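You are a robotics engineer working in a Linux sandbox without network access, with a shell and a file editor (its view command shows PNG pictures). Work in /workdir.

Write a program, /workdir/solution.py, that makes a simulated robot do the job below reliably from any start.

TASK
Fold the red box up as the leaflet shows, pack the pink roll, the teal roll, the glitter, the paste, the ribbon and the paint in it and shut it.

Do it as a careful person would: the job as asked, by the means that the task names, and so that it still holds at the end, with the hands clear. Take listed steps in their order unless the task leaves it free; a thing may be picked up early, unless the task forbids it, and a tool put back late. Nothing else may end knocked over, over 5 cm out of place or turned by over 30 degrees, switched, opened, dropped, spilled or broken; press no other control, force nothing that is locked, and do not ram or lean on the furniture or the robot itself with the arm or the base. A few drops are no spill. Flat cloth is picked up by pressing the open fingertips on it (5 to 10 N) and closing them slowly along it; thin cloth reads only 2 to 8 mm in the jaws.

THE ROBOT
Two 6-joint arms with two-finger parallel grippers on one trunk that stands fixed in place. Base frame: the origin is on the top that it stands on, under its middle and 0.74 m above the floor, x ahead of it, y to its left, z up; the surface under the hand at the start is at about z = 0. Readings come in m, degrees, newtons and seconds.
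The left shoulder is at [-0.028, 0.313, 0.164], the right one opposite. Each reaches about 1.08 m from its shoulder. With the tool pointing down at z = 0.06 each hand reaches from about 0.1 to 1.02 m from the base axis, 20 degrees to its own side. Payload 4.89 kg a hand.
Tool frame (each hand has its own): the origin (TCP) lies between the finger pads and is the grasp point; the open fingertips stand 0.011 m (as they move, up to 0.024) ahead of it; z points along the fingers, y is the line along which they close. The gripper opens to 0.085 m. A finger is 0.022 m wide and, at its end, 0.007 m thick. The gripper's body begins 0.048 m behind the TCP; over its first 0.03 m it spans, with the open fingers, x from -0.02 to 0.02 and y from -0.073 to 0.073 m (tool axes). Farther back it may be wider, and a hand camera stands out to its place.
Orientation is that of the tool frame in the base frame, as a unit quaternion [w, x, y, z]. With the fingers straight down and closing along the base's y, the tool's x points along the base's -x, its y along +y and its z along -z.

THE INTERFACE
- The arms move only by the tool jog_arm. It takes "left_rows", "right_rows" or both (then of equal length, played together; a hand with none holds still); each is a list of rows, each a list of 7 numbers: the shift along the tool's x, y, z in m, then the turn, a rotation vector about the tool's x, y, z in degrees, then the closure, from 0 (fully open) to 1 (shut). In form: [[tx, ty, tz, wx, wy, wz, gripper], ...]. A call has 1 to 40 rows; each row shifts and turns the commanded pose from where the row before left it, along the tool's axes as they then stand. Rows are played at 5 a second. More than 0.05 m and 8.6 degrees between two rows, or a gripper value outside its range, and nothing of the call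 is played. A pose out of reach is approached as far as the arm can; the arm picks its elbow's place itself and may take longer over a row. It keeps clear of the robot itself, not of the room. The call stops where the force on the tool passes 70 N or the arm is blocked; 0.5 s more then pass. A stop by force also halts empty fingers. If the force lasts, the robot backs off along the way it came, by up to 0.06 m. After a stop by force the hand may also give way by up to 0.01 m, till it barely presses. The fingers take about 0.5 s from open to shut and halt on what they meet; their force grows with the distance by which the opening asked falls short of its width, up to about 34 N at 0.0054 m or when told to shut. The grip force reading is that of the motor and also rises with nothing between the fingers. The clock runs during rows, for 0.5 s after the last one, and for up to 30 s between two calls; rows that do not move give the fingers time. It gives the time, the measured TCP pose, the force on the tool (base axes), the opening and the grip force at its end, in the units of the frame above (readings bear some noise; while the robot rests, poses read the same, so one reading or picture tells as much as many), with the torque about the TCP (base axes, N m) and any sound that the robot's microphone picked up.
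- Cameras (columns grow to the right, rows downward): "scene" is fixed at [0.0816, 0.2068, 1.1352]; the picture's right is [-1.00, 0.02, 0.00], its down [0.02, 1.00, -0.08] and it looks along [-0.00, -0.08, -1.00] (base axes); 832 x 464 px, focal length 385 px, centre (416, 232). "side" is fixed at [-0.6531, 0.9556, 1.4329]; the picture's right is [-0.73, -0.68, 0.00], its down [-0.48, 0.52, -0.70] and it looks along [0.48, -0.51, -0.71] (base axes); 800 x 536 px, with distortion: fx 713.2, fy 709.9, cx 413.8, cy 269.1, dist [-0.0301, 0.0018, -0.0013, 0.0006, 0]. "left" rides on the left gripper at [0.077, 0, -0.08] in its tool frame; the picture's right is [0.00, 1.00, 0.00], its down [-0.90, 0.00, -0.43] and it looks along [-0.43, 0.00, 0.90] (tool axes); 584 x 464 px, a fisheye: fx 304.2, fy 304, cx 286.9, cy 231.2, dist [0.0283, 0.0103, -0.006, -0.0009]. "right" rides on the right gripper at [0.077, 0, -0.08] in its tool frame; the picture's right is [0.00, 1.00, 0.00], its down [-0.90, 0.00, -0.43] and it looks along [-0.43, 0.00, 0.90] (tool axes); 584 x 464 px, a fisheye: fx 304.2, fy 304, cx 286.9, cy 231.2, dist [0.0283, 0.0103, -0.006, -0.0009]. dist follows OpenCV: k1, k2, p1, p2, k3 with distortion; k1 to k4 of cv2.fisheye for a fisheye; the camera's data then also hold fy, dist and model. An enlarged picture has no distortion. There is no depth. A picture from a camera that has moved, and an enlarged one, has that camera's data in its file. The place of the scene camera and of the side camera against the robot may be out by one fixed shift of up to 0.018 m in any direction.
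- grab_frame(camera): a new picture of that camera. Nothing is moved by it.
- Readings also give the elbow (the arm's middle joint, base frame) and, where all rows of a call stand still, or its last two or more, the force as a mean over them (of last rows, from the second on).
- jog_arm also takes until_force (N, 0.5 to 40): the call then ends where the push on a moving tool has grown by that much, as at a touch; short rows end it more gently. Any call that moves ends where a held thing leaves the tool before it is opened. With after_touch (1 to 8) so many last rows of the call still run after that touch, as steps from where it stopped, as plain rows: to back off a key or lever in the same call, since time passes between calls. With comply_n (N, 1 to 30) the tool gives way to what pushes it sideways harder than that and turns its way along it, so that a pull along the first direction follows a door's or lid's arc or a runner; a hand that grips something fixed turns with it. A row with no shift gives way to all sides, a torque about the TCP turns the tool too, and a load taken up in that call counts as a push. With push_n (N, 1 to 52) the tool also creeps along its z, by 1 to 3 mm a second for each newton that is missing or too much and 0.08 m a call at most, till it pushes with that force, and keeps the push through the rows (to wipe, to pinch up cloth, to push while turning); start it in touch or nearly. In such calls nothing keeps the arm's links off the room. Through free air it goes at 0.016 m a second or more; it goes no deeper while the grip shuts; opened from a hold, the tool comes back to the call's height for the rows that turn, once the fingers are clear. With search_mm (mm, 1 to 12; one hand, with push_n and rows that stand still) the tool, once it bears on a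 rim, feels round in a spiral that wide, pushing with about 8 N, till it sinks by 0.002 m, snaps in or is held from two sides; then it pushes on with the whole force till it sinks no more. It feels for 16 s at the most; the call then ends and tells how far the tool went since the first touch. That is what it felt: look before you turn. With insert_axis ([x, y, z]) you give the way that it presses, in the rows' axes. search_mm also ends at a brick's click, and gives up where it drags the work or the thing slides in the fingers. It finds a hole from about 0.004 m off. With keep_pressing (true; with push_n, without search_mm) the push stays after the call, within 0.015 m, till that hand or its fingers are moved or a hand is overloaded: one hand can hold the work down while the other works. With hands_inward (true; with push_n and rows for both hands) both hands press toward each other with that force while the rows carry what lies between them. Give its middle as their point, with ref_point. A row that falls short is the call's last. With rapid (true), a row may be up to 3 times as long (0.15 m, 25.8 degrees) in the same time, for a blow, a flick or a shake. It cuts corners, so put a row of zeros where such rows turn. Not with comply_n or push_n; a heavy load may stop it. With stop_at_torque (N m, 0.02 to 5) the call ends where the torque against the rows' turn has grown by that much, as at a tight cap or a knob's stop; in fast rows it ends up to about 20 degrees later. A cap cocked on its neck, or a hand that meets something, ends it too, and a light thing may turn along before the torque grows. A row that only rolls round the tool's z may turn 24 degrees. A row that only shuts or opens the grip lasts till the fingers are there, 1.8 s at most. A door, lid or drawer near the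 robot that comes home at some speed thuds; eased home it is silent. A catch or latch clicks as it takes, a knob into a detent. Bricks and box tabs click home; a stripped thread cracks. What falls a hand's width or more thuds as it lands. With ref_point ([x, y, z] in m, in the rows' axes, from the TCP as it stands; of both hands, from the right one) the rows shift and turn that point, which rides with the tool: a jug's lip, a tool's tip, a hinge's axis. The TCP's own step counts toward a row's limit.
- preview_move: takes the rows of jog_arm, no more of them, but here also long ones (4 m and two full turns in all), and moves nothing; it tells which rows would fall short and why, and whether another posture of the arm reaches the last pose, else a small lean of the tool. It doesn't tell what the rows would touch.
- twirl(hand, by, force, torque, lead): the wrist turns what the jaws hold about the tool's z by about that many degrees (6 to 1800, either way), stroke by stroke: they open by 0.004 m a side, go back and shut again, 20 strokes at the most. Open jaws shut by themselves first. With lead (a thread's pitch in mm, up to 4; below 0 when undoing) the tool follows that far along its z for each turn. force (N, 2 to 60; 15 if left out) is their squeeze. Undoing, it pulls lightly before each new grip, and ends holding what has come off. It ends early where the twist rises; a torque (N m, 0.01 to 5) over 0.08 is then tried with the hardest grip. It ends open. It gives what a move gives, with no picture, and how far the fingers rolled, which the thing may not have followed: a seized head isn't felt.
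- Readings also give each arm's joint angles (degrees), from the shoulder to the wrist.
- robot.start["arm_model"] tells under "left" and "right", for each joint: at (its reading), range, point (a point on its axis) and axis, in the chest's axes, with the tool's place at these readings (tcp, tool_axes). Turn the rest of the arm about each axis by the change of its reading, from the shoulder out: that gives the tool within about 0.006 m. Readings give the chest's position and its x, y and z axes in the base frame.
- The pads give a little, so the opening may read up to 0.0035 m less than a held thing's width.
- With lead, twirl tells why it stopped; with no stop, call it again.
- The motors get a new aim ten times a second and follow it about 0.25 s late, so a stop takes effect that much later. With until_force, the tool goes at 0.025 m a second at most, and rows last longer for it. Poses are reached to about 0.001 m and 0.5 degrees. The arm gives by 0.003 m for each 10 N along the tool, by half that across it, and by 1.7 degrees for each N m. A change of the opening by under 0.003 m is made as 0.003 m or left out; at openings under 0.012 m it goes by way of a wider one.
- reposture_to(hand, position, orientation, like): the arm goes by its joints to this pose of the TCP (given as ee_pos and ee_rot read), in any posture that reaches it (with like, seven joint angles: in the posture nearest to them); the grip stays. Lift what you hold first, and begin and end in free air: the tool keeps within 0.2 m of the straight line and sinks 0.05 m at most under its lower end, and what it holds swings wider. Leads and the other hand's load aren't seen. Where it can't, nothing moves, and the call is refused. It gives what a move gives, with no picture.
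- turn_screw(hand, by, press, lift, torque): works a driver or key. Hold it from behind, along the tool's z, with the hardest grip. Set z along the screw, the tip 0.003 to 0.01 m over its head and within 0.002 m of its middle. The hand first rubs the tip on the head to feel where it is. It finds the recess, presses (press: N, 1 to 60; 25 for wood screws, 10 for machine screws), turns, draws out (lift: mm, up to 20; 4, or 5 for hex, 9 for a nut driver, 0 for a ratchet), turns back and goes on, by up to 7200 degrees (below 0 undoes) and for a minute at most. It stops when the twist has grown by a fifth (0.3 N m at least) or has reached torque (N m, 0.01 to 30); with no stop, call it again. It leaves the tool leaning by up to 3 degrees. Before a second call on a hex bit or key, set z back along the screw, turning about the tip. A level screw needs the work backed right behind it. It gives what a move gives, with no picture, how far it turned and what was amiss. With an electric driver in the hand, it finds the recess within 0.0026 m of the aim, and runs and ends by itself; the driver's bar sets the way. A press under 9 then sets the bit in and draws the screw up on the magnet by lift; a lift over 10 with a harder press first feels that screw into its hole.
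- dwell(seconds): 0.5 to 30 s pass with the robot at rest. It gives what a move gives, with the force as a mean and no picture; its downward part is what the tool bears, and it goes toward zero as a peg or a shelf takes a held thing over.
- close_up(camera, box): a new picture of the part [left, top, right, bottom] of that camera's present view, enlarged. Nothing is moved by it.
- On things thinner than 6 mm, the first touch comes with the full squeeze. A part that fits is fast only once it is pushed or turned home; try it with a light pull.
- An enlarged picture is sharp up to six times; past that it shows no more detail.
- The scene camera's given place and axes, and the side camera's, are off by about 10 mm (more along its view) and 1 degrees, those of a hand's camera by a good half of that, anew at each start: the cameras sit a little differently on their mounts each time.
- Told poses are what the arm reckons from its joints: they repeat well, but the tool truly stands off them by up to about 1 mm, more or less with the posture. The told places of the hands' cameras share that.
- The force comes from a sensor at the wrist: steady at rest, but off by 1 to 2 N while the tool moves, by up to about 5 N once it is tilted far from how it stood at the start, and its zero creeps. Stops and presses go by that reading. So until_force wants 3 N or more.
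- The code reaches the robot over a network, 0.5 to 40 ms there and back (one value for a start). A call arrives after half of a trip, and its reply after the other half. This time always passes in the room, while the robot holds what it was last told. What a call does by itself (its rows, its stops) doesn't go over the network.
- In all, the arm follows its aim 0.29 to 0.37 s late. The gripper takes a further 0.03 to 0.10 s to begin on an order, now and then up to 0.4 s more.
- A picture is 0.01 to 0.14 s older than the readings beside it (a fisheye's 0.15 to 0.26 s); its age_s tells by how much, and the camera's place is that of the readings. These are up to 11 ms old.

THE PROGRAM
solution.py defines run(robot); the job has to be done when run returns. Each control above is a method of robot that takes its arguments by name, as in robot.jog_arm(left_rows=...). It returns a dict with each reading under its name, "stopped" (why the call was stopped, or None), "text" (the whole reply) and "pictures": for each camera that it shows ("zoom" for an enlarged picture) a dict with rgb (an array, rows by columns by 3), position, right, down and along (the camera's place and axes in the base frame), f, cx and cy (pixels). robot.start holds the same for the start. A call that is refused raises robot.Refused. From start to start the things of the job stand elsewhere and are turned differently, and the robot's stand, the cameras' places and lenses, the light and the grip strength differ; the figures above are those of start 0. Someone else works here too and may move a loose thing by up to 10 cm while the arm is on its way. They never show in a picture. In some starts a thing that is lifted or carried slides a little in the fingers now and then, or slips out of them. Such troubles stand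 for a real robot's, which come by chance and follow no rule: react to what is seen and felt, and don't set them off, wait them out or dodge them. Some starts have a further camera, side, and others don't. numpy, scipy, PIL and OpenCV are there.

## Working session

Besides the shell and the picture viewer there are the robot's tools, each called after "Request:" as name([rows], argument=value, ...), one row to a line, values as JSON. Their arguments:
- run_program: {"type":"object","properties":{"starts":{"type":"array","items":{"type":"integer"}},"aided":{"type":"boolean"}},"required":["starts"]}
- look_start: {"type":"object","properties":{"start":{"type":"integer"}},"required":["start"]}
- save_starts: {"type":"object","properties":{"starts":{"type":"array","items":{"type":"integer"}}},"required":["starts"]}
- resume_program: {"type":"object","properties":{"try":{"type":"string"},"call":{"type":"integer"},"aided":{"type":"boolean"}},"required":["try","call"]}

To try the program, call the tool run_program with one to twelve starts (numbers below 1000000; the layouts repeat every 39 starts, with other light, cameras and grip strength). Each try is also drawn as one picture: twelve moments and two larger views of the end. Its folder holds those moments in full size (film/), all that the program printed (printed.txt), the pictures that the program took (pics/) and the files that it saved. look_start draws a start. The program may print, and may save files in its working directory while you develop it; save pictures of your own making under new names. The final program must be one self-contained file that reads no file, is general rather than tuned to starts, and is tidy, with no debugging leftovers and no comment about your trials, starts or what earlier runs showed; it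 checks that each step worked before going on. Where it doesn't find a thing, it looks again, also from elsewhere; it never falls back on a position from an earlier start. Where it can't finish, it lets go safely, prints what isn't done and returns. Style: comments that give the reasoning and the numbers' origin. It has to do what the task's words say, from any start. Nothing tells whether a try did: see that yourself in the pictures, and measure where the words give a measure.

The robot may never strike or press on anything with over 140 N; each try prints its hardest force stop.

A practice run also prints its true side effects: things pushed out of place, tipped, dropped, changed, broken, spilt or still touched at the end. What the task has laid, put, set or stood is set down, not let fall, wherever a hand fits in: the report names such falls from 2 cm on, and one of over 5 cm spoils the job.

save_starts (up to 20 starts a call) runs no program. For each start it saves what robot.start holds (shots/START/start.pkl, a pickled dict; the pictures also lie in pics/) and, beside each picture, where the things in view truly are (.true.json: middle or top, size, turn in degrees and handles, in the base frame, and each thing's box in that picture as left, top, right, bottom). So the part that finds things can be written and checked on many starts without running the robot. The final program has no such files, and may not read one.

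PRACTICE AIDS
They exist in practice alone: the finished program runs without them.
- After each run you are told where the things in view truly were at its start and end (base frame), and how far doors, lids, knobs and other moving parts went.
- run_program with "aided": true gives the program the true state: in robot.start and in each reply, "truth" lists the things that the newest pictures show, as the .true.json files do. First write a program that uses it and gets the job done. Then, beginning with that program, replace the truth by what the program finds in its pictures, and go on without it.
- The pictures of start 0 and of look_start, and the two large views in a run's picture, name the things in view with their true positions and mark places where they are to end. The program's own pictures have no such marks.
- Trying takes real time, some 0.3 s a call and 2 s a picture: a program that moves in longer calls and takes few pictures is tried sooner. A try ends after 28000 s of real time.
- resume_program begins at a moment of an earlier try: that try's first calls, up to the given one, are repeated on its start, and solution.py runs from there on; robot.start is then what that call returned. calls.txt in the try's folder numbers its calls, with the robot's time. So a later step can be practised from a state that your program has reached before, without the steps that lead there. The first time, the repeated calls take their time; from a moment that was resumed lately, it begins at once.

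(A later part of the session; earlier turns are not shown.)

```bash
cd /workdir && cat p4_lid.py devlog.py t1.py t3.py build.py; cat /tmp/c.py; cat dry3.py; cat s5.py | head -80
```

```text
# ---------------------------------------------------------------- the lid
# Where the box is put for each part of the lid, so that the right hand's swing clears walls and shelf.
ALONG, ACROSS = dict(x=262, y=55, yaw=-4), dict(x=262, y=80, yaw=-84)
KEEPS = 0.586      # share of the angle that a crease keeps after it was held there


def pinch(shape, crease):
    """The right hand's pose on a wing or the flap. It comes in aslant to the crease, so that it stays
    clear of the lid when the part is bent far over."""
    if crease == 'flap':
        at, along, slant = vec(280, -40, 0), Y, 42
    else:
        at, along, slant = vec(223, 110 * PANELS[crease][2][1], 0), X, 45
    z = -cos(slant) * along - sin(slant) * vec(*PANELS[crease][2], 0)
    return on_panel(shape, crease, at, np.c_[np.cross(Z, z), Z, z], 3).opened(0)


class Box(Tray):
    """Steps 7 to 9. The left hand holds the box by its front wall, the right one folds."""

    def holding(self):
        return self.arms.aim['left'].gap == 0 and 5 < self.arms.measured('left').gap < 14

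    def handle(self):
        return self.finger((-68.3, 0, 18), pointing(90), 9)

    def take(self):
        if self.holding():
            return
        self.arms.travel(left=[self.handle().opened(30).moved(90 * Z)], right=self.right_aside())
        self.look(['left'])
        grip = self.handle().opened(30)
        self.arms.go('left', grip.moved(45 * Z), grip.slowly(15), grip.opened(0), rest=3)
        if not self.holding():
            raise Trouble('the front wall is not in the fingers')

    def let_go(self):
        if self.holding():
            loose = self.arms.aim['left'].opened(24)
            self.arms.go('left', loose, loose, loose, loose.moved(45 * Z).slowly(15), loose.moved(100 * Z))

    def right_aside(self):
        aim = self.arms.aim['right']
        return [aim.moved(Z * max(0, 150 - aim.at[2])), Pose(vec(450, -260, 150), pointing(-40), 30)]

    def steer(self, count, pinched=None, **goal):
        """Lead the held box to the goal in so many rows; the right hand goes along with what it pinches."""
        shapes, grip = sweep(self.shape, count, **goal), self.arms.aim['left']
        was, there = (part[0] for part in frames(self.shape))
        floors = [(rots[0] @ was.T, shifts[0]) for rots, shifts in map(frames, shapes)]
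        ways = {'left': [Pose(rot @ (grip.at - there) + shift, rot @ grip.axes) for rot, shift in floors]}
        if pinched:
            ways['right'] = [pinch(shape, pinched) for shape in shapes]
        self.arms.move(**ways)
        self.shape = shapes[-1]

    def carry(self, spot, pitch=0):
        self.take()
        if pitch or not self.stands_at(spot):
            way = max(np.hypot(self.shape['x'] - spot['x'], self.shape['y'] - spot['y']) / 12,
                      abs(self.shape['yaw'] - spot['yaw']) / 6, pitch / 5)
            self.steer(int(way) + 1, **spot, pitch=pitch)

    def fold_pinched(self, crease, peak):
        """Step 8 for one part. A lid that still lies flat is tipped up with the box, so that
        a finger gets under it, and its back wall is raised first (step 7)."""
        arms, flat = self.arms, self.angle('back wall') < 20
        if not self.stands_at(ALONG if crease == 'right wing' else ACROSS):
            arms.travel(right=self.right_aside())
        self.carry(ALONG if crease == 'right wing' else ACROSS, 26 - self.angle('back wall') if flat else 0)

        def before():
            return pinch(self.shape, crease).opened(30).backed(50)

        arms.travel(right=[before().moved(20 * Z), before()])
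        self.look(unknown={'back wall': self.angle('back wall') + np.arange(-12, 13, 3)})
        arms.go('right', before(), before().backed(-50).slowly(15), pinch(self.shape, crease), rest=3)
        if flat:
            self.steer(6, crease, pitch=0, back_wall=26)
            self.steer(10, crease, back_wall=90)
            arms.wait(SETTLE - 1)
            self.steer(5, crease, back_wall=55)
        self.steer(20, crease, back_wall=40 if crease == 'flap' else 48, **{crease: peak})
        arms.wait(SETTLE)
        self.steer(9, crease, back_wall=45, **{crease: peak * KEEPS})
        loose = arms.aim['right'].opened(16)
        arms.go('right', loose, loose, loose, loose.backed(42).slowly(15), rest=2)
        self.look(unknown={'back wall': range(0, 64, 3), crease: range(0, 110, 6)})

    def shut(self):
        """Step 9. One fingertip on the outside of the flap leads the back wall up and the lid over, then
        bends the flap in past the front wall. Its spring against that wall is what keeps the lid shut."""
        arms = self.arms

        def on_flap(wall, lid, flap, gap=0):
            slope = wall + lid + flap
            lean = np.interp(slope, (100, 260), (8, -14))
            axes = turn(Y, slope + lean) @ pointing(-90, 12, -90)
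            # The fingertips, 14 thick, roll over from one edge to the other on the way.
            edge = 7 if slope + lean < 180 else -7
            shape = {**self.shape, 'back wall': wall, 'lid': lid, 'flap': flap}
            return on_panel(shape, 'flap', vec(288.4 + edge, -30, -HALF - gap), axes, corner=(11, edge))

        def now():
            return [self.angle(crease) for crease in ('back wall', 'lid', 'flap')]

        def holder():
            return self.finger((-66, 58, 55), pointing(180, 20, 135), corner=(-11, 0))

        arms.travel(left=[holder().moved(60 * Z)], right=[on_flap(*now(), 15).moved(50 * Z)])
        self.look(unknown={'back wall': range(21, 64, 3)})
        self.press({'left': holder()}, 28, right=[on_flap(*now(), 15).slowly(20)])
        keys = [now(), (87, 12, 66), (87, 45, 74), (85, 58, 90), (85, 68, 99), (85, 76, 99)]
        for a, b in zip(keys, keys[1:]):
            arms.go('right', *[on_flap(*key) for key in np.linspace(a, b, int(np.abs(np.subtract(a, b)).max() / 3.5) + 2)], rest=1)
            truth(self, HANDS)
        off = arms.aim['right'].moved(turn(Z, self.shape['yaw']) @ (-10 * X)).slowly(4)
        top = self.finger((-40, -30, 55.5), pointing(-90, 12, -90), corner=(11, 0))
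        arms.go('right', off, off.moved(45 * Z).slowly(15), top.moved(45 * Z).slowly(15), rest=1)
        truth(self, HANDS)
        arms.go('right', top.moved(5 * Z).slowly(4))
        self.press({'right': top}, 14)
        truth(self, HANDS)
        arms.wait(SETTLE)
        self.let_up(*HANDS)
        truth(self, HANDS)
        arms.wait(10)
        self.shape.update({'back wall': 87, 'flap': 85, 'left back ear': 90, 'right back ear': 90})
        self.look(unknown={'lid': range(93, 20, -4)})
# ---- development only
import sys as _sys, pickle as _pickle, builtins as _b, os as _os
_SHORT={'left side':'Ls','right side':'Rs','right back ear':'Rb','left back ear':'Lb','right front ear':'Rf','left front ear':'Lf','front wall':'F','wall top':'T','inner wall':'I','back wall':'B','lid':'Lid','flap':'Fl','right wing':'Rw','left wing':'Lw'}
_LOG=open('log.txt','w'); _TRUTH={}; _CALLS=[0]
def log(*a): _b.print(*a,file=_LOG,flush=True)
def _fm(v): return '('+' '.join('%.1f'%x for x in v)+')'
def _where():
    f=_sys._getframe(2)
    while f.f_code.co_name in('go','move','wait','look','_move','note','<listcomp>','begin','track','let_up','travel','steer'): f=f.f_back
    return '%s:%d'%(f.f_code.co_name,f.f_lineno)
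_note0=Arms.note
def _note(self,reply):
    self.reply=reply; _CALLS[0]+=1; s=_JOB[0].shape; R=turn(Z,s['yaw']); out=[]
    for h in HANDS:
        m=self.measured(h); f=self.force(h); tip=m.at+m.axes[:,2]*tip_ahead(m.gap)
        out.append('%s%s F%s w%.1f'%(h[0],_fm((tip-vec(s['x'],s['y'],0))@R),_fm(f@R),m.gap))
    ex=[l for l in reply['text'].split('head pan')[-1].split('\n')[1:] if 'stops so far' not in l and 'joints allow' not in l and not l.startswith(('left_','right_','chest','time')) and not l.startswith('stopped in') and l.strip()]
    log('#%d %.0fs'%(_CALLS[0],reply['time']),_where(),' | '.join(out),' / '.join(ex)[:120],('STOP '+reply['stopped'][:100]) if reply['stopped'] else '')
    _note0(self,reply)
Arms.note=_note
def _view(self,hand):
    r=self.robot.grab_frame(camera=hand); _CALLS[0]+=1
    for t in r.get('truth') or []: _TRUTH[t['name'].replace('red box ','').replace('lid wing','wing').replace('lid flap','flap')+('%d'%(len([k for k in _TRUTH if k.startswith('roll')])) if t['name']=='roll' else '')]=t
    if _sys._getframe(1).f_code.co_name not in('gauge','look','<listcomp>','survey','calibrate'): log('  #%d SEE'%_CALLS[0],hand,' '.join('%s=%.0f'%(k,_TRUTH[n]['now']) for n,k in _SHORT.items() if n in _TRUTH)); _TRUTH.clear()
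    return View(r['pictures'][hand],self.cameras[hand])
Tray.view=_view
_fit0=fit; _AGREE=[0,0]
def fit(*a,**k):
    r=_fit0(*a,**k); _AGREE[:]=sum(r[1].values()),r[0]; return r
_track0=Tray.track
def _track(self,views,unknown=(),*a,**k):
    ok=_track0(self,views,unknown,*a,**k); s=self.shape; b=_TRUTH.get('red box')
    log('  #%d LOOK'%_CALLS[0],_where(),'ok' if ok else 'BAD',_AGREE[0],'%.2f'%np.concatenate([v.clashes(_AGREE[1]) for v in views]).mean(),'%.1f %.1f %.1f'%(s['x'],s['y'],s['yaw']),'[%.0f %.0f %.0f]'%(b['centre'][0]*1000,b['centre'][1]*1000,b['yaw']+90) if b else '',
        ' '.join('%s=%.0f%s'%(k,s.get(n,0),'[%.0f]'%_TRUTH[n]['now'] if n in _TRUTH else '') for n,k in _SHORT.items() if n in unknown or s.get(n) or abs(_TRUTH.get(n,{}).get('now',0))>2))
    _TRUTH.clear(); _pickle.dump((s,{h:(c.gain,c.mount) for h,c in self.cameras.items()},self.arms.aim and {h:tuple(p) for h,p in self.arms.aim.items()}),open('state_%d.pkl'%_CALLS[0],'wb'))
    return ok
Tray.track=_track
_gauge0=Tray.gauge
def _gauge(self,hand,crease,angles):
    _gauge0(self,hand,crease,angles); s=self.shape
    log('  #%d LOOK'%_CALLS[0],_where(),'gauge',' '.join('%s=%.0f%s'%(k,s.get(n,0),'[%.0f]'%_TRUTH[n]['now'] if n in _TRUTH else '') for n,k in _SHORT.items() if s.get(n) or abs(_TRUTH.get(n,{}).get('now',0))>2))
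    _TRUTH.clear(); _pickle.dump((s,{h:(c.gain,c.mount) for h,c in self.cameras.items()},{h:tuple(p) for h,p in self.arms.aim.items()}),open('state_%d.pkl'%_CALLS[0],'wb'))
Tray.gauge=_gauge
_JOB=[None]; _init0=Tray.__init__
def _init(self,robot): _JOB[0]=self; _init0(self,robot)
Tray.__init__=_init
def resumed(cls,robot,start,calls,state=None,shape=None):
    """a job in the middle of an earlier try"""
    _CALLS[0]=calls; r=robot.start
    if 'left_ee_pos' not in r or 'left_grip_width' not in r: r=robot.dwell(seconds=0.5); _CALLS[0]+=1
    class P:
        def __getattr__(s,k): return getattr(robot,k)
    p=P(); p.start=dict(r,pictures=_pickle.load(open('/workdir/shots/%d/start.pkl'%(start%39),'rb'))['pictures']); j=cls(p)
    for h in HANDS:
        if j.arms.aim[h].gap<11: j.arms.aim[h]=j.arms.aim[h].opened(0)
    if state:
        j.shape,c,aim=_pickle.load(open('/workdir/runs/'+state,'rb'))
        for h in HANDS: j.cameras[h].gain,j.cameras[h].mount=c[h]
    else:
        for h,m in _pickle.load(open('/workdir/mount1.pkl','rb')).items(): j.cameras[h].mount=m
    if shape: j.shape={**j.shape,**shape}
    return j
def truth(j,cams=('left',)):
    for c in cams:
        r=j.robot.grab_frame(camera=c); _CALLS[0]+=1
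        for t in r.get('truth') or []: _TRUTH[t['name'].replace('red box ','').replace('lid wing','wing').replace('lid flap','flap')]=t
    b=_TRUTH.get('red box')
    log('     #%d TRUE'%_CALLS[0],'[%.0f %.0f %.0f]'%(b['centre'][0]*1000,b['centre'][1]*1000,b['yaw']+90) if b else '',' '.join('%s=%.0f'%(k,_TRUTH[n]['now']) for n,k in _SHORT.items() if n in _TRUTH and abs(_TRUTH[n]['now'])>1)); _TRUTH.clear()
def at_state(cls,robot,run,call,keep=()):
    j=resumed(cls,robot,int(run.split('start')[1]),call,'%s/state_%d.pkl'%(run,call))
    for h in keep: j.arms.aim[h]=Pose(*_pickle.load(open('/workdir/runs/%s/state_%d.pkl'%(run,call),'rb'))[2][h])
    return j
def first_half(j):
    j.calibrate()
    for h in HANDS: j.ensure(h+' side',65,j.fold_side,h)
    for e,s in(('front','left'),('front','right'),('back','right'),('back','left')): j.ensure(f'{s} {e} ear',60,j.fold_ear,s,e)
def second_half(j):
    j.fold_pinched('right wing',150); j.fold_pinched('left wing',150); j.fold_pinched('flap',125); j.squeeze_flap(); j.shut()
def run(robot):
    j=at_state(Box,robot,'040_start35',139) if robot.start['time']>10 else Box(robot)
    try:
        if robot.start['time']<10: first_half(j)
        else:
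            j.shape.update({'front wall':52,'wall top':22}); j.look(unknown={'inner wall':range(10,100,8),'front wall':range(36,92,4)})
        j.roll_front()
        if j.angle('front wall')<84: raise Trouble('front')
        second_half(j)
    except Trouble as t:
        log('TROUBLE',t); print('TROUBLE',t); j.view('left'); j.view('right')
def run(robot):
    j=resumed(Box,robot,35,240,'043_start35/state_221.pkl'); arms=j.arms
    arms.aim['left']=arms.aim['left'].moved(-6*Z)
    for k in range(5):
        arms.go('right',arms.aim['right'].moved(-3*Z).slowly(1.5),rest=2); truth(j,['right'])
    arms.wait(3)
    for k in range(3):
        arms.go('right',arms.aim['right'].moved(12*Z).slowly(4),rest=2); truth(j,['right'])
"""build.py [tail]: join the parts (and a development tail) into solution.py"""
import sys,glob
def source(): return ''.join(open(f).read() for f in sorted(glob.glob('/workdir/p[0-9]_*.py')))
if __name__=='__main__':
    s=source()
    if len(sys.argv)>1: s+='\n\n'+open('/workdir/devlog.py').read()+'\n'+open(sys.argv[1]).read()
    open('/workdir/solution.py','w').write(s)
import sys,os; sys.path.insert(0,'/workdir'); os.chdir('/workdir')
from dry3 import *
import dry2,s5
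g=Box.shut.__globals__; g['truth']=lambda *a:None
r=Fake(S0); j=J[0]=Box(r); j.shape=dict(T,**ALONG); j.shape.update({'back wall':36,'lid':3,'flap':58,'left wing':84,'right wing':84})
j.arms.aim={'left':j.finger((-67.5,5,120),pointing(90)),'right':Pose(vec(450,-260,150),pointing(-40))}
Arms.wait=lambda s,t:None
j.shut()
def on_flap(wall, lid, flap, gap=0):
            slope = wall + lid + flap
            lean = np.interp(slope, (100, 260), (8, -14))
            axes = turn(Y, slope + lean) @ pointing(-90, 12, -90)
            edge = 7 if slope + lean < 180 else -7
            shape = {**j.shape, 'back wall': wall, 'lid': lid, 'flap': flap}
            return on_panel(shape, 'flap', vec(288.4 + edge, -30, -HALF - gap), axes, corner=(11, edge)),shape
L=j.finger((-66, 58, 55), pointing(180, 20, 135), corner=(-11, 0))
for k in [(36,3,58),(60,7,62),(87, 12, 66),(87,25,70), (87, 45, 74),(86,52,82), (85, 58, 90), (85, 68, 99), (85, 76, 99)]:
    p,sh=on_flap(*k); print(k,((p.at+23.7*p.axes[:,2]-vec(262,55,0))@turn(Z,-4)).round(),card_gap(env.hand(p),sh,('flap',)),card_gap(env.hand(p),sh),card_gap(env.hand(L),sh,('wall top','front wall','inner wall')),round(np.linalg.norm(env.hand(p)[:,None,:3]-env.hand(L)[:,:3],axis=2).min()))
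from s5 import *
import dry2
EXPECT.update({'wing':88,'back wall':45,'flap':74})
class F2(Fake): pass
Box.holding=lambda s: s.arms.aim['left'].gap==0 and s.arms.aim['left'].at[2]<70
def _look(self,hands=HANDS,unknown=(),**k):
    for n in unknown:
        if n=='back wall' and self.angle(n)>20: self.shape[n]=BREST[0]
Tray.look=_look; import os; BREST=[int(os.environ.get("B",40))]; J=[0]
_m=Arms.move
def move(self,rest=0,**ways):
    import sys
    rows,room=self.plan(ways); f=sys._getframe(1)
    while f.f_code.co_name in('go','press','begin','_press','_swing','let_up','travel'): f=f.f_back
    name=f.f_code.co_name; ln=f.f_lineno
    if name=='steer': name='steer<'+f.f_back.f_code.co_name; ln=f.f_back.f_lineno
    w=min(((*gaps(r),i) for i,r in enumerate(rows))); c={h:min((*card_gap(env.hand(r[h]),J[0].shape),i) for i,r in enumerate(rows)) for h in ways if not name.startswith('steer')}
    if name.startswith('steer<carry'):
        sh=sys._getframe(1).f_locals['shapes']; c={'right':min((*card_gap(env.hand(rows[0]['right']),s),i) for i,s in enumerate(sh)),'card':min((*flat_gap(s),i) for i,s in enumerate(sh))}
    print('%-22s %d rows %2d guard %3d | %3d %-8s @%d |'%(name,ln,len(rows),room,*w),' '.join('%s %d%s@%d'%(h[0],*x) for h,x in c.items()))
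    self.aim=dict(rows[-1]); self.robot.t+=0.5+0.2*(len(rows)+rest)
Arms.move=move
if __name__=='__main__':
    r=Fake(S0); j=J[0]=Box(r); j.shape=dict(T,x=279,y=51,yaw=-7)
    j.arms.aim={'left':j.finger((-67.5,5,106),pointing(90)),'right':j.finger((35,25,106),pointing(0,22,0))}
    j.fold_pinched('right wing',150); j.fold_pinched('left wing',150); j.fold_pinched('flap',125); j.squeeze_flap(); j.shape['flap']=102; j.shut(); print(r.t)
from dry2 import *
import sys
def card_gap(P,shape,skip=()):
    out=[]
    for n,rot,shift,poly in zip(NAMES,*frames(shape),OUTLINES):
        if n in skip: continue
        x=(P[:,:3]-shift)@rot; d=unit(np.roll(poly,-1,0)-poly); c=d[:,0]*(x[:,None,1]-poly[:,1])-d[:,1]*(x[:,None,0]-poly[:,0]); m=poly.mean(0)-poly[0]
        c*=-np.sign(d[0,0]*m[1]-d[0,1]*m[0]); out.append((np.hypot(np.maximum(c.max(1),0),x[:,2]).min()-1.5,'/'+n))
    return min(out)
def pinch(shape,panel,at,along,gamma,side):
    z=-(cos(gamma)*vec(*along,0)+sin(gamma)*vec(*PANELS[panel][2],0)); y=side*Z
    return on_panel(shape,panel,vec(*at,0),np.c_[np.cross(y,z),y,z],3)
def hold(shape,v=0,cam=90,lean=0,tow=90): return by_box(shape,vec(-68.3,v,18),pointing(cam,lean,tow),9)
T={**LOCKED,'left back ear':80,'right back ear':80}
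def flat_gap(s):
    c=card(s); return min((env.leaf(c).min(),'card leaf'),(env.board(c).min(),'card board'),(between(c,POST),'card post'))
OFF=[16]
def score(items,floor_):
    w=(99,'')
    for tag,s,row,skip in items:
        tag=str(tag)
        g=gaps(row); w=min(w,(round(g[0]),g[1],tag))
        if w[0]<floor_: return w
        if skip is not None: g=card_gap(env.hand(row['right']),s,skip); w=min(w,(round(g[0]+OFF[0]),g[1],tag))
        g=flat_gap(s); w=min(w,(round(g[0]+3),g[1],tag))
        if w[0]<floor_: return w
    return w
def wing_items(b,s,gam,side,u,B1,pitch,H):
    n=('left' if s>0 else 'right')+' wing'; base={**T,**b}
    if s>0: base['right wing']=88
    P=lambda sh:pinch(sh,n,(u,s*110),(1,0),gam,side)
    first={**base,'pitch':pitch} if s<0 else {**base,'back wall':37}
    yield 'near',first,{'left':H(first),'right':P(first).opened(30).backed(50)},None
    for a in(150,0,75,115,40):
        sh={**base,'back wall':B1,n:a}; yield a,sh,{'left':H(sh),'right':P(sh)},(n,'lid')
    yield 'pinch',first,{'left':H(first),'right':P(first).opened(30)},None
    sh={**base,'back wall':B1,n:88}; yield 'away',sh,{'left':H(sh),'right':P(sh).opened(14).backed(45)},None
    if s<0:
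        for B in(90,pitch+2): sh={**base,'back wall':B}; yield 'B%d'%B,sh,{'left':H(sh),'right':P(sh)},None
if __name__=='__main__':
    rng=np.random.default_rng(1); res=[]; s=int(sys.argv[1]); import time; t=time.time()
    while time.time()-t<120:
        b=dict(x=rng.integers(200,300),y=rng.integers(20,100),yaw=rng.integers(-40,10) if s<0 else rng.integers(-100,-20)); a=(rng.integers(28,56),rng.choice([1,-1]),228,rng.integers(40,85),rng.integers(20,32))
        w=score(wing_items(b,s,*a,hold),8)
        if w[0]>=8: res.append((w,*map(int,(*b.values(),*a))))
    print(s,len(res))
    for x in sorted(res,key=lambda x:-x[0][0])[:16]: print(x)
```

```bash
cd /workdir && ls runs | tail -20; ls runs/043_start35 runs/044_start35 | head -80; tail -50 runs/043_start35/log.txt; cat runs/044_start35/log.txt; cat env.py dry2.py
```

```text
034_start35
035_start35
036_start17
036_start35
036_start8
036_start9
037_start17
037_start35
037_start8
037_start9
038_start17
038_start35
038_start8
038_start9
039_start9
040_start35
041_start35
042_start35
043_start35
044_start35
runs/043_start35:
calls.txt
film
film.png
log.txt
pics
printed.txt
solution.py
state_167.pkl
state_169.pkl
state_174.pkl
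state_185.pkl
state_190.pkl
state_197.pkl
state_200.pkl
state_207.pkl
state_210.pkl
state_215.pkl
state_221.pkl
state_245.pkl

runs/044_start35:
calls.txt
film
film.png
log.txt
pics
printed.txt
solution.py
#188 353s fold_pinched:902 l(-70.2 1.0 19.7) F(0.2 -0.1 0.0) w9.3 | r(219.9 146.1 118.6) F(1.8 1.0 1.3) w29.9  
  #190 LOOK fold_pinched:903 ok 153 0.04 261.9 86.4 -83.9 [262 82 -84] Ls=89[89] Rs=87[89] Rb=80 Lb=80[84] Rf=90[90] Lf=90[90] F=95[90] T=81[78] I=99[102] B=37 Rw=83
#191 357s fold_pinched:904 l(-64.0 0.6 19.8) F(-0.4 -0.7 0.2) w9.3 | r(194.1 110.5 93.1) F(2.4 1.1 1.8) w3.2  
#192 362s fold_pinched:910 l(-64.4 0.6 20.3) F(-0.7 -1.6 0.9) w9.6 | r(163.3 58.5 124.8) F(0.3 2.2 -1.1) w3.2  
#193 366s fold_pinched:911 l(-64.6 0.9 20.1) F(-1.0 -0.8 1.1) w9.6 | r(163.3 58.5 124.7) F(0.4 2.3 -1.0) w3.2  
#194 369s fold_pinched:912 l(-64.6 0.9 19.6) F(-0.9 0.4 -0.3) w9.6 | r(159.1 83.2 129.9) F(0.7 -1.1 -0.9) w2.9  
#195 371s fold_pinched:914 l(-64.2 0.8 19.6) F(0.3 0.5 -0.3) w9.6 | r(159.1 84.7 171.7) F(-0.7 -0.2 -1.3) w15.9  
  #197 LOOK fold_pinched:915 ok 170 0.00 260.1 83.9 -84.0 [262 82 -84] Ls=86[89] Rs=89[89] Rb=80 Lb=80 Rf=90 Lf=90[90] F=91[90] T=81[78] I=99[102] B=36 Fl=0[-4] Rw=83 Lw=90[84]
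#198 378s fold_pinched:902 l(-66.5 2.7 19.6) F(0.1 0.2 0.1) w9.6 | r(268.3 -2.3 144.6) F(1.2 0.9 2.1) w29.9  
  #200 LOOK fold_pinched:903 ok 98 0.04 264.0 87.2 -84.0 [262 82 -84] Ls=91[89] Rs=86[89] Rb=80 Lb=80 Rf=90 Lf=90[90] F=95[90] T=81[78] I=99[102] B=36 Lid=0[3] Fl=0[-4] Rw=79 Lw=86
#201 382s fold_pinched:904 l(-63.7 -1.6 19.6) F(0.6 0.5 -0.7) w9.6 | r(240.4 -39.6 124.4) F(1.3 1.1 2.2) w3.2  
#202 386s fold_pinched:910 l(-64.4 -2.2 19.4) F(-4.1 0.2 0.5) w9.6 | r(190.2 -39.2 128.8) F(7.0 2.4 9.2) w3.2  
#203 391s fold_pinched:911 l(-64.6 -2.3 19.4) F(-5.5 0.1 0.4) w9.6 | r(190.0 -39.6 128.5) F(6.3 1.4 8.3) w3.2  
#204 393s fold_pinched:912 l(-63.3 -2.1 19.4) F(-1.9 0.4 -0.5) w9.6 | r(190.0 -40.0 154.8) F(1.1 -0.6 2.3) w3.2  
#205 396s fold_pinched:914 l(-63.1 -2.0 19.4) F(0.6 -0.1 -0.2) w9.6 | r(177.0 -8.5 179.2) F(0.1 -0.4 1.0) w15.9  
  #207 LOOK fold_pinched:915 ok 101 0.01 263.8 84.7 -83.9 [262 82 -84] Ls=88[89] Rs=87[89] Rb=80 Lb=80 Rf=90[90] Lf=90[90] F=92[90] T=81[78] I=99[102] B=36 Lid=0[6] Fl=72[68] Rw=78 Lw=84
#208 402s squeeze_flap:930 l(-65.6 -1.4 19.4) F(0.2 0.1 -0.3) w9.6 | r(244.8 2.3 150.1) F(1.1 1.4 0.2) w44.7  
  #210 LOOK squeeze_flap:931 ok 161 0.02 266.3 91.5 -83.7 [262 82 -84] Ls=90[89] Rs=81[89] Rb=80 Lb=80 Rf=90[90] Lf=90[90] F=100[90] T=81[78] I=99[102] B=38 Lid=0[6] Fl=67[68] Rw=78 Lw=84
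#211 407s squeeze_flap:932 l(-59.8 -4.8 19.3) F(-3.4 0.1 -0.3) w9.6 | r(187.9 0.9 97.7) F(5.4 1.8 4.1) w8.4  
#212 412s squeeze_flap:934 l(-59.9 -4.8 19.3) F(-3.3 0.1 -0.1) w9.3 | r(187.8 0.7 97.6) F(5.2 1.4 3.9) w8.4  
#213 415s squeeze_flap:935 l(-59.5 -4.2 19.4) F(0.1 0.2 -0.4) w9.6 | r(232.2 3.0 151.4) F(-0.4 0.8 -0.1) w46.7  
  #215 LOOK squeeze_flap:936 ok 107 0.02 266.4 91.9 -83.9 [262 82 -84] Ls=90[89] Rs=79[89] Rb=80 Lb=80 Rf=90[90] Lf=90[90] F=100[90] T=81[77] I=99[103] B=37 Lid=0[5] Fl=104[101] Rw=77 Lw=84
#216 422s shut:942 l(-59.0 -4.4 19.5) F(0.4 0.2 -0.3) w9.3 | r(369.8 145.1 127.8) F(-0.8 -0.7 -0.6) w29.9  
#217 425s carry:889 l(30.1 -67.2 19.5) F(-0.2 0.4 -0.5) w9.3 | r(369.9 145.0 127.8) F(-0.7 -0.8 -0.6) w29.9  
#218 428s let_go:867 l(-59.3 -4.3 120.6) F(-0.1 -0.1 0.1) w24.4 | r(209.6 -301.5 127.8) F(-0.7 0.8 -0.4) w29.9  
#219 432s shut:961 l(-78.0 29.4 113.5) F(0.2 0.0 0.2) w0.0 | r(201.5 -154.3 76.4) F(1.4 -1.1 1.1) w0.0  
  #221 LOOK shut:962 ok 184 0.02 266.4 55.5 -4.0 [271 49 -4] Ls=89[89] Rs=81 Rb=80[84] Lb=80 Rf=90[90] Lf=90 F=89[90] T=81[76] I=99[103] B=36 Lid=0[5] Fl=104[101] Rw=80[85] Lw=84
#222 435s press:632 l(-77.4 29.6 50.6) F(-2.0 2.9 11.1) w0.0 | r(167.7 -63.4 38.7) F(1.5 -1.0 1.0) w0.0  
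#223 437s press:639 l(-76.8 29.5 50.4) F(-3.2 4.6 19.3) w0.0 | r(167.7 -63.4 38.8) F(1.5 -1.2 0.9) w0.0  
#224 440s shut:965 l(-77.0 29.4 50.4) F(-3.5 4.1 19.5) w0.0 | r(83.0 -63.1 90.4) F(2.4 -1.3 0.2) w0.0  
#225 442s shut:967 l(-77.7 29.1 50.3) F(-5.7 3.7 19.1) w0.0 | r(48.8 -53.6 104.0) F(5.1 -1.1 1.1) w0.0  
  #226 SEE right Rs=89 Rb=90 F=90 T=76 I=103 Lid=34 Fl=101 Rw=85
  #227 SEE left Rs=89 Rb=90 F=90 T=76 I=103 Lid=34 Fl=101 Rw=85
#228 444s shut:967 l(-76.7 29.0 50.6) F(-2.4 3.0 18.7) w0.0 | r(23.0 -52.8 96.7) F(4.0 -1.5 2.3) w0.0  
  #229 SEE right Rs=89 Rb=90 F=90 T=76 I=103 Lid=58 Fl=101 Rw=87
  #230 SEE left Rs=89 Rb=90 F=90 T=76 I=103 Lid=58 Fl=101 Rw=87
#231 446s shut:967 l(-76.3 29.0 50.6) F(-1.5 3.0 18.8) w0.0 | r(9.1 -53.2 85.8) F(2.3 -0.2 2.4) w0.0  
  #232 SEE right Rs=89 Rb=90 F=90 T=76 I=103 Lid=71 Fl=101 Rw=87
  #233 SEE left Rs=89 Rb=90 F=90 T=76 I=103 Lid=71 Fl=101 Rw=87
#234 447s shut:967 l(-76.4 28.9 50.6) F(-2.0 2.8 18.8) w0.0 | r(-0.5 -52.9 72.0) F(2.7 0.1 2.7) w0.0  
  #235 SEE right Rs=89 Rb=90 F=90 T=76 I=103 Lid=83 Fl=101 Rw=88
  #236 SEE left Rs=89 Rb=90 F=90 T=76 I=103 Lid=83 Fl=101 Rw=88
#237 449s shut:967 l(-76.5 28.9 50.6) F(-1.9 2.6 18.8) w0.0 | r(-16.1 -60.3 64.2) F(1.6 -0.1 2.5) w0.0  
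  #238 SEE right Rs=89 Rb=90 F=90 T=76 I=103 Lid=89 Fl=100 Rw=88
  #239 SEE left Rs=89 Rb=90 F=90 T=76 I=103 Lid=89 Fl=100 Rw=88
#240 454s shut:969 l(-76.3 28.8 50.6) F(-1.7 2.1 18.8) w0.0 | r(-16.2 -60.4 64.1) F(1.4 -0.9 2.0) w0.0  
#241 455s shut:970 l(-76.3 28.8 50.6) F(-1.6 1.8 18.8) w0.0 | r(-16.6 -59.8 78.9) F(0.8 -0.8 0.8) w0.0  
  #242 SEE right Rs=89 Rb=90 F=90 T=76 I=103 Lid=83 Fl=100 Rw=88
#243 457s shut:972 l(-78.2 29.6 107.0) F(0.7 0.0 0.1) w0.0 | r(-16.3 -60.2 119.5) F(0.7 -1.0 1.0) w0.0  
  #245 LOOK shut:974 ok 147 0.01 271.6 49.7 -5.4 [270 47 -6] Ls=88 Rs=85[89] Rb=90 Lb=90 Rf=90 Lf=90 F=85[90] T=81[76] I=99[103] B=89 Lid=62[66] Fl=104[100] Rw=91[87] Lw=84[87]
#241 455s run:1054 l(-76.5 28.6 50.6) F(-1.4 1.9 18.8) w0.0 | r(-16.2 -60.3 61.2) F(0.8 -1.5 2.5) w0.0  
     #242 TRUE [271 48 -5] Rs=89 Rb=90 F=90 T=76 I=103 Lid=91 Fl=100 Rw=88
#243 457s run:1054 l(-76.5 28.6 50.6) F(-1.6 2.0 18.7) w0.0 | r(-16.1 -60.3 58.6) F(1.0 -0.6 2.9) w0.0  
     #244 TRUE [271 48 -5] Rs=90 Rb=90 F=90 T=76 I=103 Lid=93 Fl=100 Rw=88
#245 458s run:1054 l(-76.5 28.5 50.6) F(-1.5 2.0 18.8) w0.0 | r(-15.8 -60.2 57.7) F(-0.8 -2.6 11.4) w0.0  
     #246 TRUE [271 48 -5] Rs=90 Rb=90 F=90 T=76 I=103 Lid=93 Fl=100 Rw=88
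#247 460s run:1054 l(-76.5 28.4 50.6) F(-1.6 1.6 18.5) w0.0 | r(-15.9 -60.3 57.5) F(-0.4 -3.0 22.8) w0.0  
     #248 TRUE [271 48 -5] Rs=90 Rb=90 F=90 T=76 I=103 Lid=93 Fl=101 Rw=88
#249 461s run:1054 l(-76.5 28.4 50.6) F(-1.5 1.7 18.5) w0.0 | r(-15.6 -60.4 57.4) F(-3.0 -4.3 34.7) w0.0  
     #250 TRUE [271 48 -5] Rs=90 Rb=90 F=90 T=76 I=103 Lid=93 Fl=102 Rw=88
#251 465s run:1055 l(-76.4 28.5 50.6) F(-1.6 1.8 18.6) w0.0 | r(-15.3 -60.4 57.2) F(-2.1 -3.7 33.8) w0.0  
#252 466s run:1057 l(-76.5 28.5 50.6) F(-1.2 2.0 18.8) w0.0 | r(-16.6 -60.3 60.6) F(1.1 -0.9 1.5) w0.0  
     #253 TRUE [272 48 -5] Rs=90 Rb=90 F=90 T=76 I=103 Lid=92 Fl=100 Rw=88
#254 468s run:1057 l(-76.5 28.4 50.6) F(-1.7 1.9 18.6) w0.0 | r(-16.7 -59.8 72.6) F(0.9 -0.6 1.2) w0.0  
     #255 TRUE [272 48 -5] Rs=90 Rb=89 F=90 T=76 I=103 Lid=87 Fl=100 Rw=88
#256 470s run:1057 l(-76.5 28.4 50.6) F(-1.3 1.7 18.6) w0.0 | r(-16.9 -60.0 84.5) F(1.1 -1.5 0.8) w0.0  
     #257 TRUE [272 48 -5] Rs=90 F=90 T=76 I=103 Lid=81 Fl=100 Rw=88 Lw=88
"""development only: leaflet and board of every layout, fine hand model"""
import numpy as np,json,glob
PX=[((131,169),(121,52)),((296,184),(307,68)),((496,146),(482,25)),((677,160),(673,43)),((869,140),(858,22)),((1059,197),(1067,78)),((1256,178),(1249,59)),((1436,173),(1450,53)),((1627,136),(1616,22)),((1841,110),(1803,0)),((116,381),(128,262)),((296,413),(297,293)),((488,410),(488,289)),((673,415),(690,297)),((856,380),(864,259)),((1086,342),(1054,230)),((1237,380),(1234,262)),((1448,370),(1430,254)),((1625,349),(1593,231)),((1799,426),(1823,309)),((97,644),(125,528)),((307,599),(295,482)),((490,582),(478,461)),((691,626),(699,509)),((875,596),(874,479)),((1052,615),(1054,493)),((1245,620),(1246,500)),((1435,620),(1433,501)),((1607,617),(1604,498)),((1798,615),(1801,490)),((121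,835),(102,719)),((297,881),(316,764)),((481,875),(513,758)),((674,862),(672,741)),((872,844),(862,722)),((1046,888),(1081,771)),((1241,852),(1260,735)),((1425,847),(1427,726)),((1615,846),(1629,726))]
LEAF=[];BOARD=[];BOX=[];GOODS=[]
for s,(a,b) in enumerate(PX):
    f=lambda p:np.array([600-(p[1]-225*(s//10))*1.6,420-(p[0]-188*(s%10))*1.6]); a,b=f(a),f(b); d=(b-a)/np.linalg.norm(b-a); LEAF.append((*a,*d))
    T={}
    for fn in glob.glob(f'/workdir/shots/{s}/pics/*.true.json'):
        for t in json.load(open(fn))['things']: T[t['name'] if t['name']!='roll' else 'roll%d'%(t['centre'][1]<-0.18)]=t
    g=T.get('board of kit goods')
    if g: BOARD.append((g['centre'][0]*1000,g['centre'][1]*1000,g['yaw']+90))
    else:
        n,o=next((n,o) for n,o in(('ribbon',(72,38)),('glitter',(0,38)),('paint',(72,-38))) if n in T); y=np.radians(T[n]['yaw']+90); c=np.array(T[n]['centre'][:2])*1000-np.array([[np.cos(y),-np.sin(y)],[np.sin(y),np.cos(y)]])@o; BOARD.append((*c,np.degrees(y)))
    g=T['red box']; BOX.append((g['centre'][0]*1000,g['centre'][1]*1000,g['yaw']+90))
LEAF,BOARD,BOX=map(np.array,(LEAF,BOARD,BOX))
def leaf(P,which=slice(None)):
    """P: rows x,y,z,radius -> least gap for each layout"""
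    L=LEAF[which]; d=P[None,:,:2]-L[:,None,:2]; a=d[...,0]*L[:,None,2]+d[...,1]*L[:,None,3]; b=-d[...,0]*L[:,None,3]+d[...,1]*L[:,None,2]; z=P[None,:,2]
    face=np.max([0.40*z-0.917*a,z-270+0*a,a-192,0*a],0)
    return (np.hypot(face,np.maximum(np.maximum(-b,b-400),0))-P[None,:,3]).min(1)
def board(P,which=slice(None),top=8):
    B=BOARD[which]; d=P[None,:,:2]-B[:,None,:2]; c,s=np.cos(np.radians(B[:,None,2])),np.sin(np.radians(B[:,None,2])); a=d[...,0]*c+d[...,1]*s; b=-d[...,0]*s+d[...,1]*c
    e=lambda A,Bb,h:np.sqrt(np.maximum(abs(a)-A,0)**2+np.maximum(abs(b)-Bb,0)**2+np.maximum(P[None,:,2]-h,0)**2)
    return (np.minimum(e(110,75,8),e(93,60,27))-P[None,:,3]).min(1)
def tipz(w): return 23.9-57.15+np.sqrt(57.15**2-(w/2-5)**2)
def hand_pts(w):
    t=tipz(w); P=[]
    for s in(1,-1):
        for back,hx,y in((0,11,7),(7,13,8),(20,13,15),(35,13,22),(51,13,31),(70,19,46),(88,19,61)):
            yy=w/2+y if back<=51 else y+(w/2)*(0.28 if back==88 else 0.6)
            P+=[(x,s*q,t-back) for x in(-hx,0,hx) for q in((w/2,yy) if back<51 else (yy/2,yy))]
    P+=[(x,y,-48) for x in(-20,0,20) for y in(-20,0,20)]
    P+=[(42*np.cos(a),42*np.sin(a),z) for a in np.radians(range(0,360,30)) for z in(-80,-105,-130,-160)]
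    P+=[(x,y,z) for x in(55,75,97) for y in(-20,20) for z in(-68,-105)]
    return np.array(P,float)
def hand(p): P=hand_pts(p.gap)@p.axes.T+p.at; return np.c_[P,0*P[:,0]]
"""dry run of the final parts: all moves are taken as done"""
import build,pickle
exec(build.source())
S0=pickle.load(open('/workdir/shots/1/start.pkl','rb'))
class Fake:
    def __init__(s,start): s.start=dict(start,text='',stopped=None); s.t=0
    def jog_arm(s,**k): s.t+=0.5+0.2*len(k.get('left_rows') or k['right_rows']); return s.start
    def dwell(s,seconds): s.t+=seconds+0.5; return s.start
LOG=[]
import env
WHICH=[slice(None)]
def gaps(row):
    out=[]; B={}
    for h,p in row.items():
        b,sp=arm_body(h,p); H=env.hand(p); A=B[h]=np.vstack([b[b[:,3]>41],H]); x,y,z,r=A.T
        out+=[(sp,h[0]+' joint'),(between(A,POST),h[0]+' post'),(env.leaf(A,WHICH[0]).min(),h[0]+' leaf'),(env.board(H,WHICH[0]).min()+BOARD_OK[0],h[0]+' board'),
              ((y+540-r).min(),h[0]+' wallR'),((735-x-r).min(),h[0]+' wallF'),((np.hypot(np.maximum(520-x,0),np.maximum(470-z,0))-r).min(),h[0]+' shelf'),(H[48:,2].min()+20,h[0]+' table')]
    if len(B)>1: out.append((between(*B.values()),'arms'))
    return min(out)
BOARD_OK=[0]
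def _move(self,rest=0,**ways):
    import sys
    rows,room=self.plan(ways); f=sys._getframe(1)
    while f.f_code.co_name in('go','press','begin','_press','_swing','let_up','travel'): f=f.f_back
    if rows:
        w=min(map(gaps,rows[::-1])); LOG.append((round(w[0]),w[1],f.f_code.co_name,f.f_lineno,round(room))); self.aim=dict(rows[-1]); self.trace+=rows
    self.robot.t+=0.5+0.2*(len(rows)+rest)
Arms.move=_move; Arms.trace=[]; Arms.note=lambda s,r:None
def _press(self,touching,force,**others):
    self.arms.move(2,**others,**{h:[p.moved(5*Z).slowly(25),p.moved(-Z*0).slowly(1.5)] for h,p in touching.items()})
def _swing(self,hand,peg,depth,push,angle):
    self.arms.go(hand,peg(depth+4,0),rest=14); self.arms.go(hand,*[peg(depth*cos(a),depth*sin(a)) for a in range(1,angle+1,6)])
EXPECT={'inner wall':8,'side':78,'ear':82,'wall top':14,'front wall':48,'back wall':40,'wing':87,'flap':76,'lid':0}
Tray.view=lambda *a:None; Tray.track=lambda *a,**k:True; search=lambda v,s,*a:s
def _look(self,hands=HANDS,unknown=(),**k):
    for n in unknown: self.shape[n]=next(v for k,v in EXPECT.items() if n.endswith(k))
Tray.press=_press; Tray.swing_up=_swing; Tray.look=_look
def report(n=3):
    by={}
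    for r in LOG: by.setdefault(r[2],[]).append(r)
    for k,v in by.items(): print('  ',k,[(r[0],r[1],r[3]) for r in sorted(v)[:n]],'guard',min(r[4] for r in v))
def tray(j):
    for h in HANDS: j.fold_side(h)
    for e,s in(('front','left'),('front','right'),('back','right'),('back','left')): j.fold_ear(s,e)
    j.raise_front()
def card(shape):
    P=place(frames(shape),EDGE_OF,EDGE_AT); return np.c_[P,0*P[:,0]]
if __name__=='__main__':
    for k in range(39):
        LOG.clear(); WHICH[0]=slice(k,k+1); r=Fake(pickle.load(open(f'shots/{k}/start.pkl','rb'))); j=Tray(r); j.shape=s0=dict(zip(('x','y','yaw'),env.BOX[k]))
        c=[card(s) for s in sweep(s0,10,**BENCH)]; c0=card(s0)
        j.calibrate(); j.to_bench(); min(LOG)[0]<18 and print(k,env.BOX[k],min(LOG),'card leaf %.0f->%.0f board %.0f->%.0f'%(env.leaf(c0,WHICH[0])[0],min(env.leaf(x,WHICH[0])[0] for x in c),env.board(c0,WHICH[0])[0],min(env.board(x,WHICH[0])[0] for x in c)))
    LOG.clear(); WHICH[0]=slice(None); tray(j); report(4)
```

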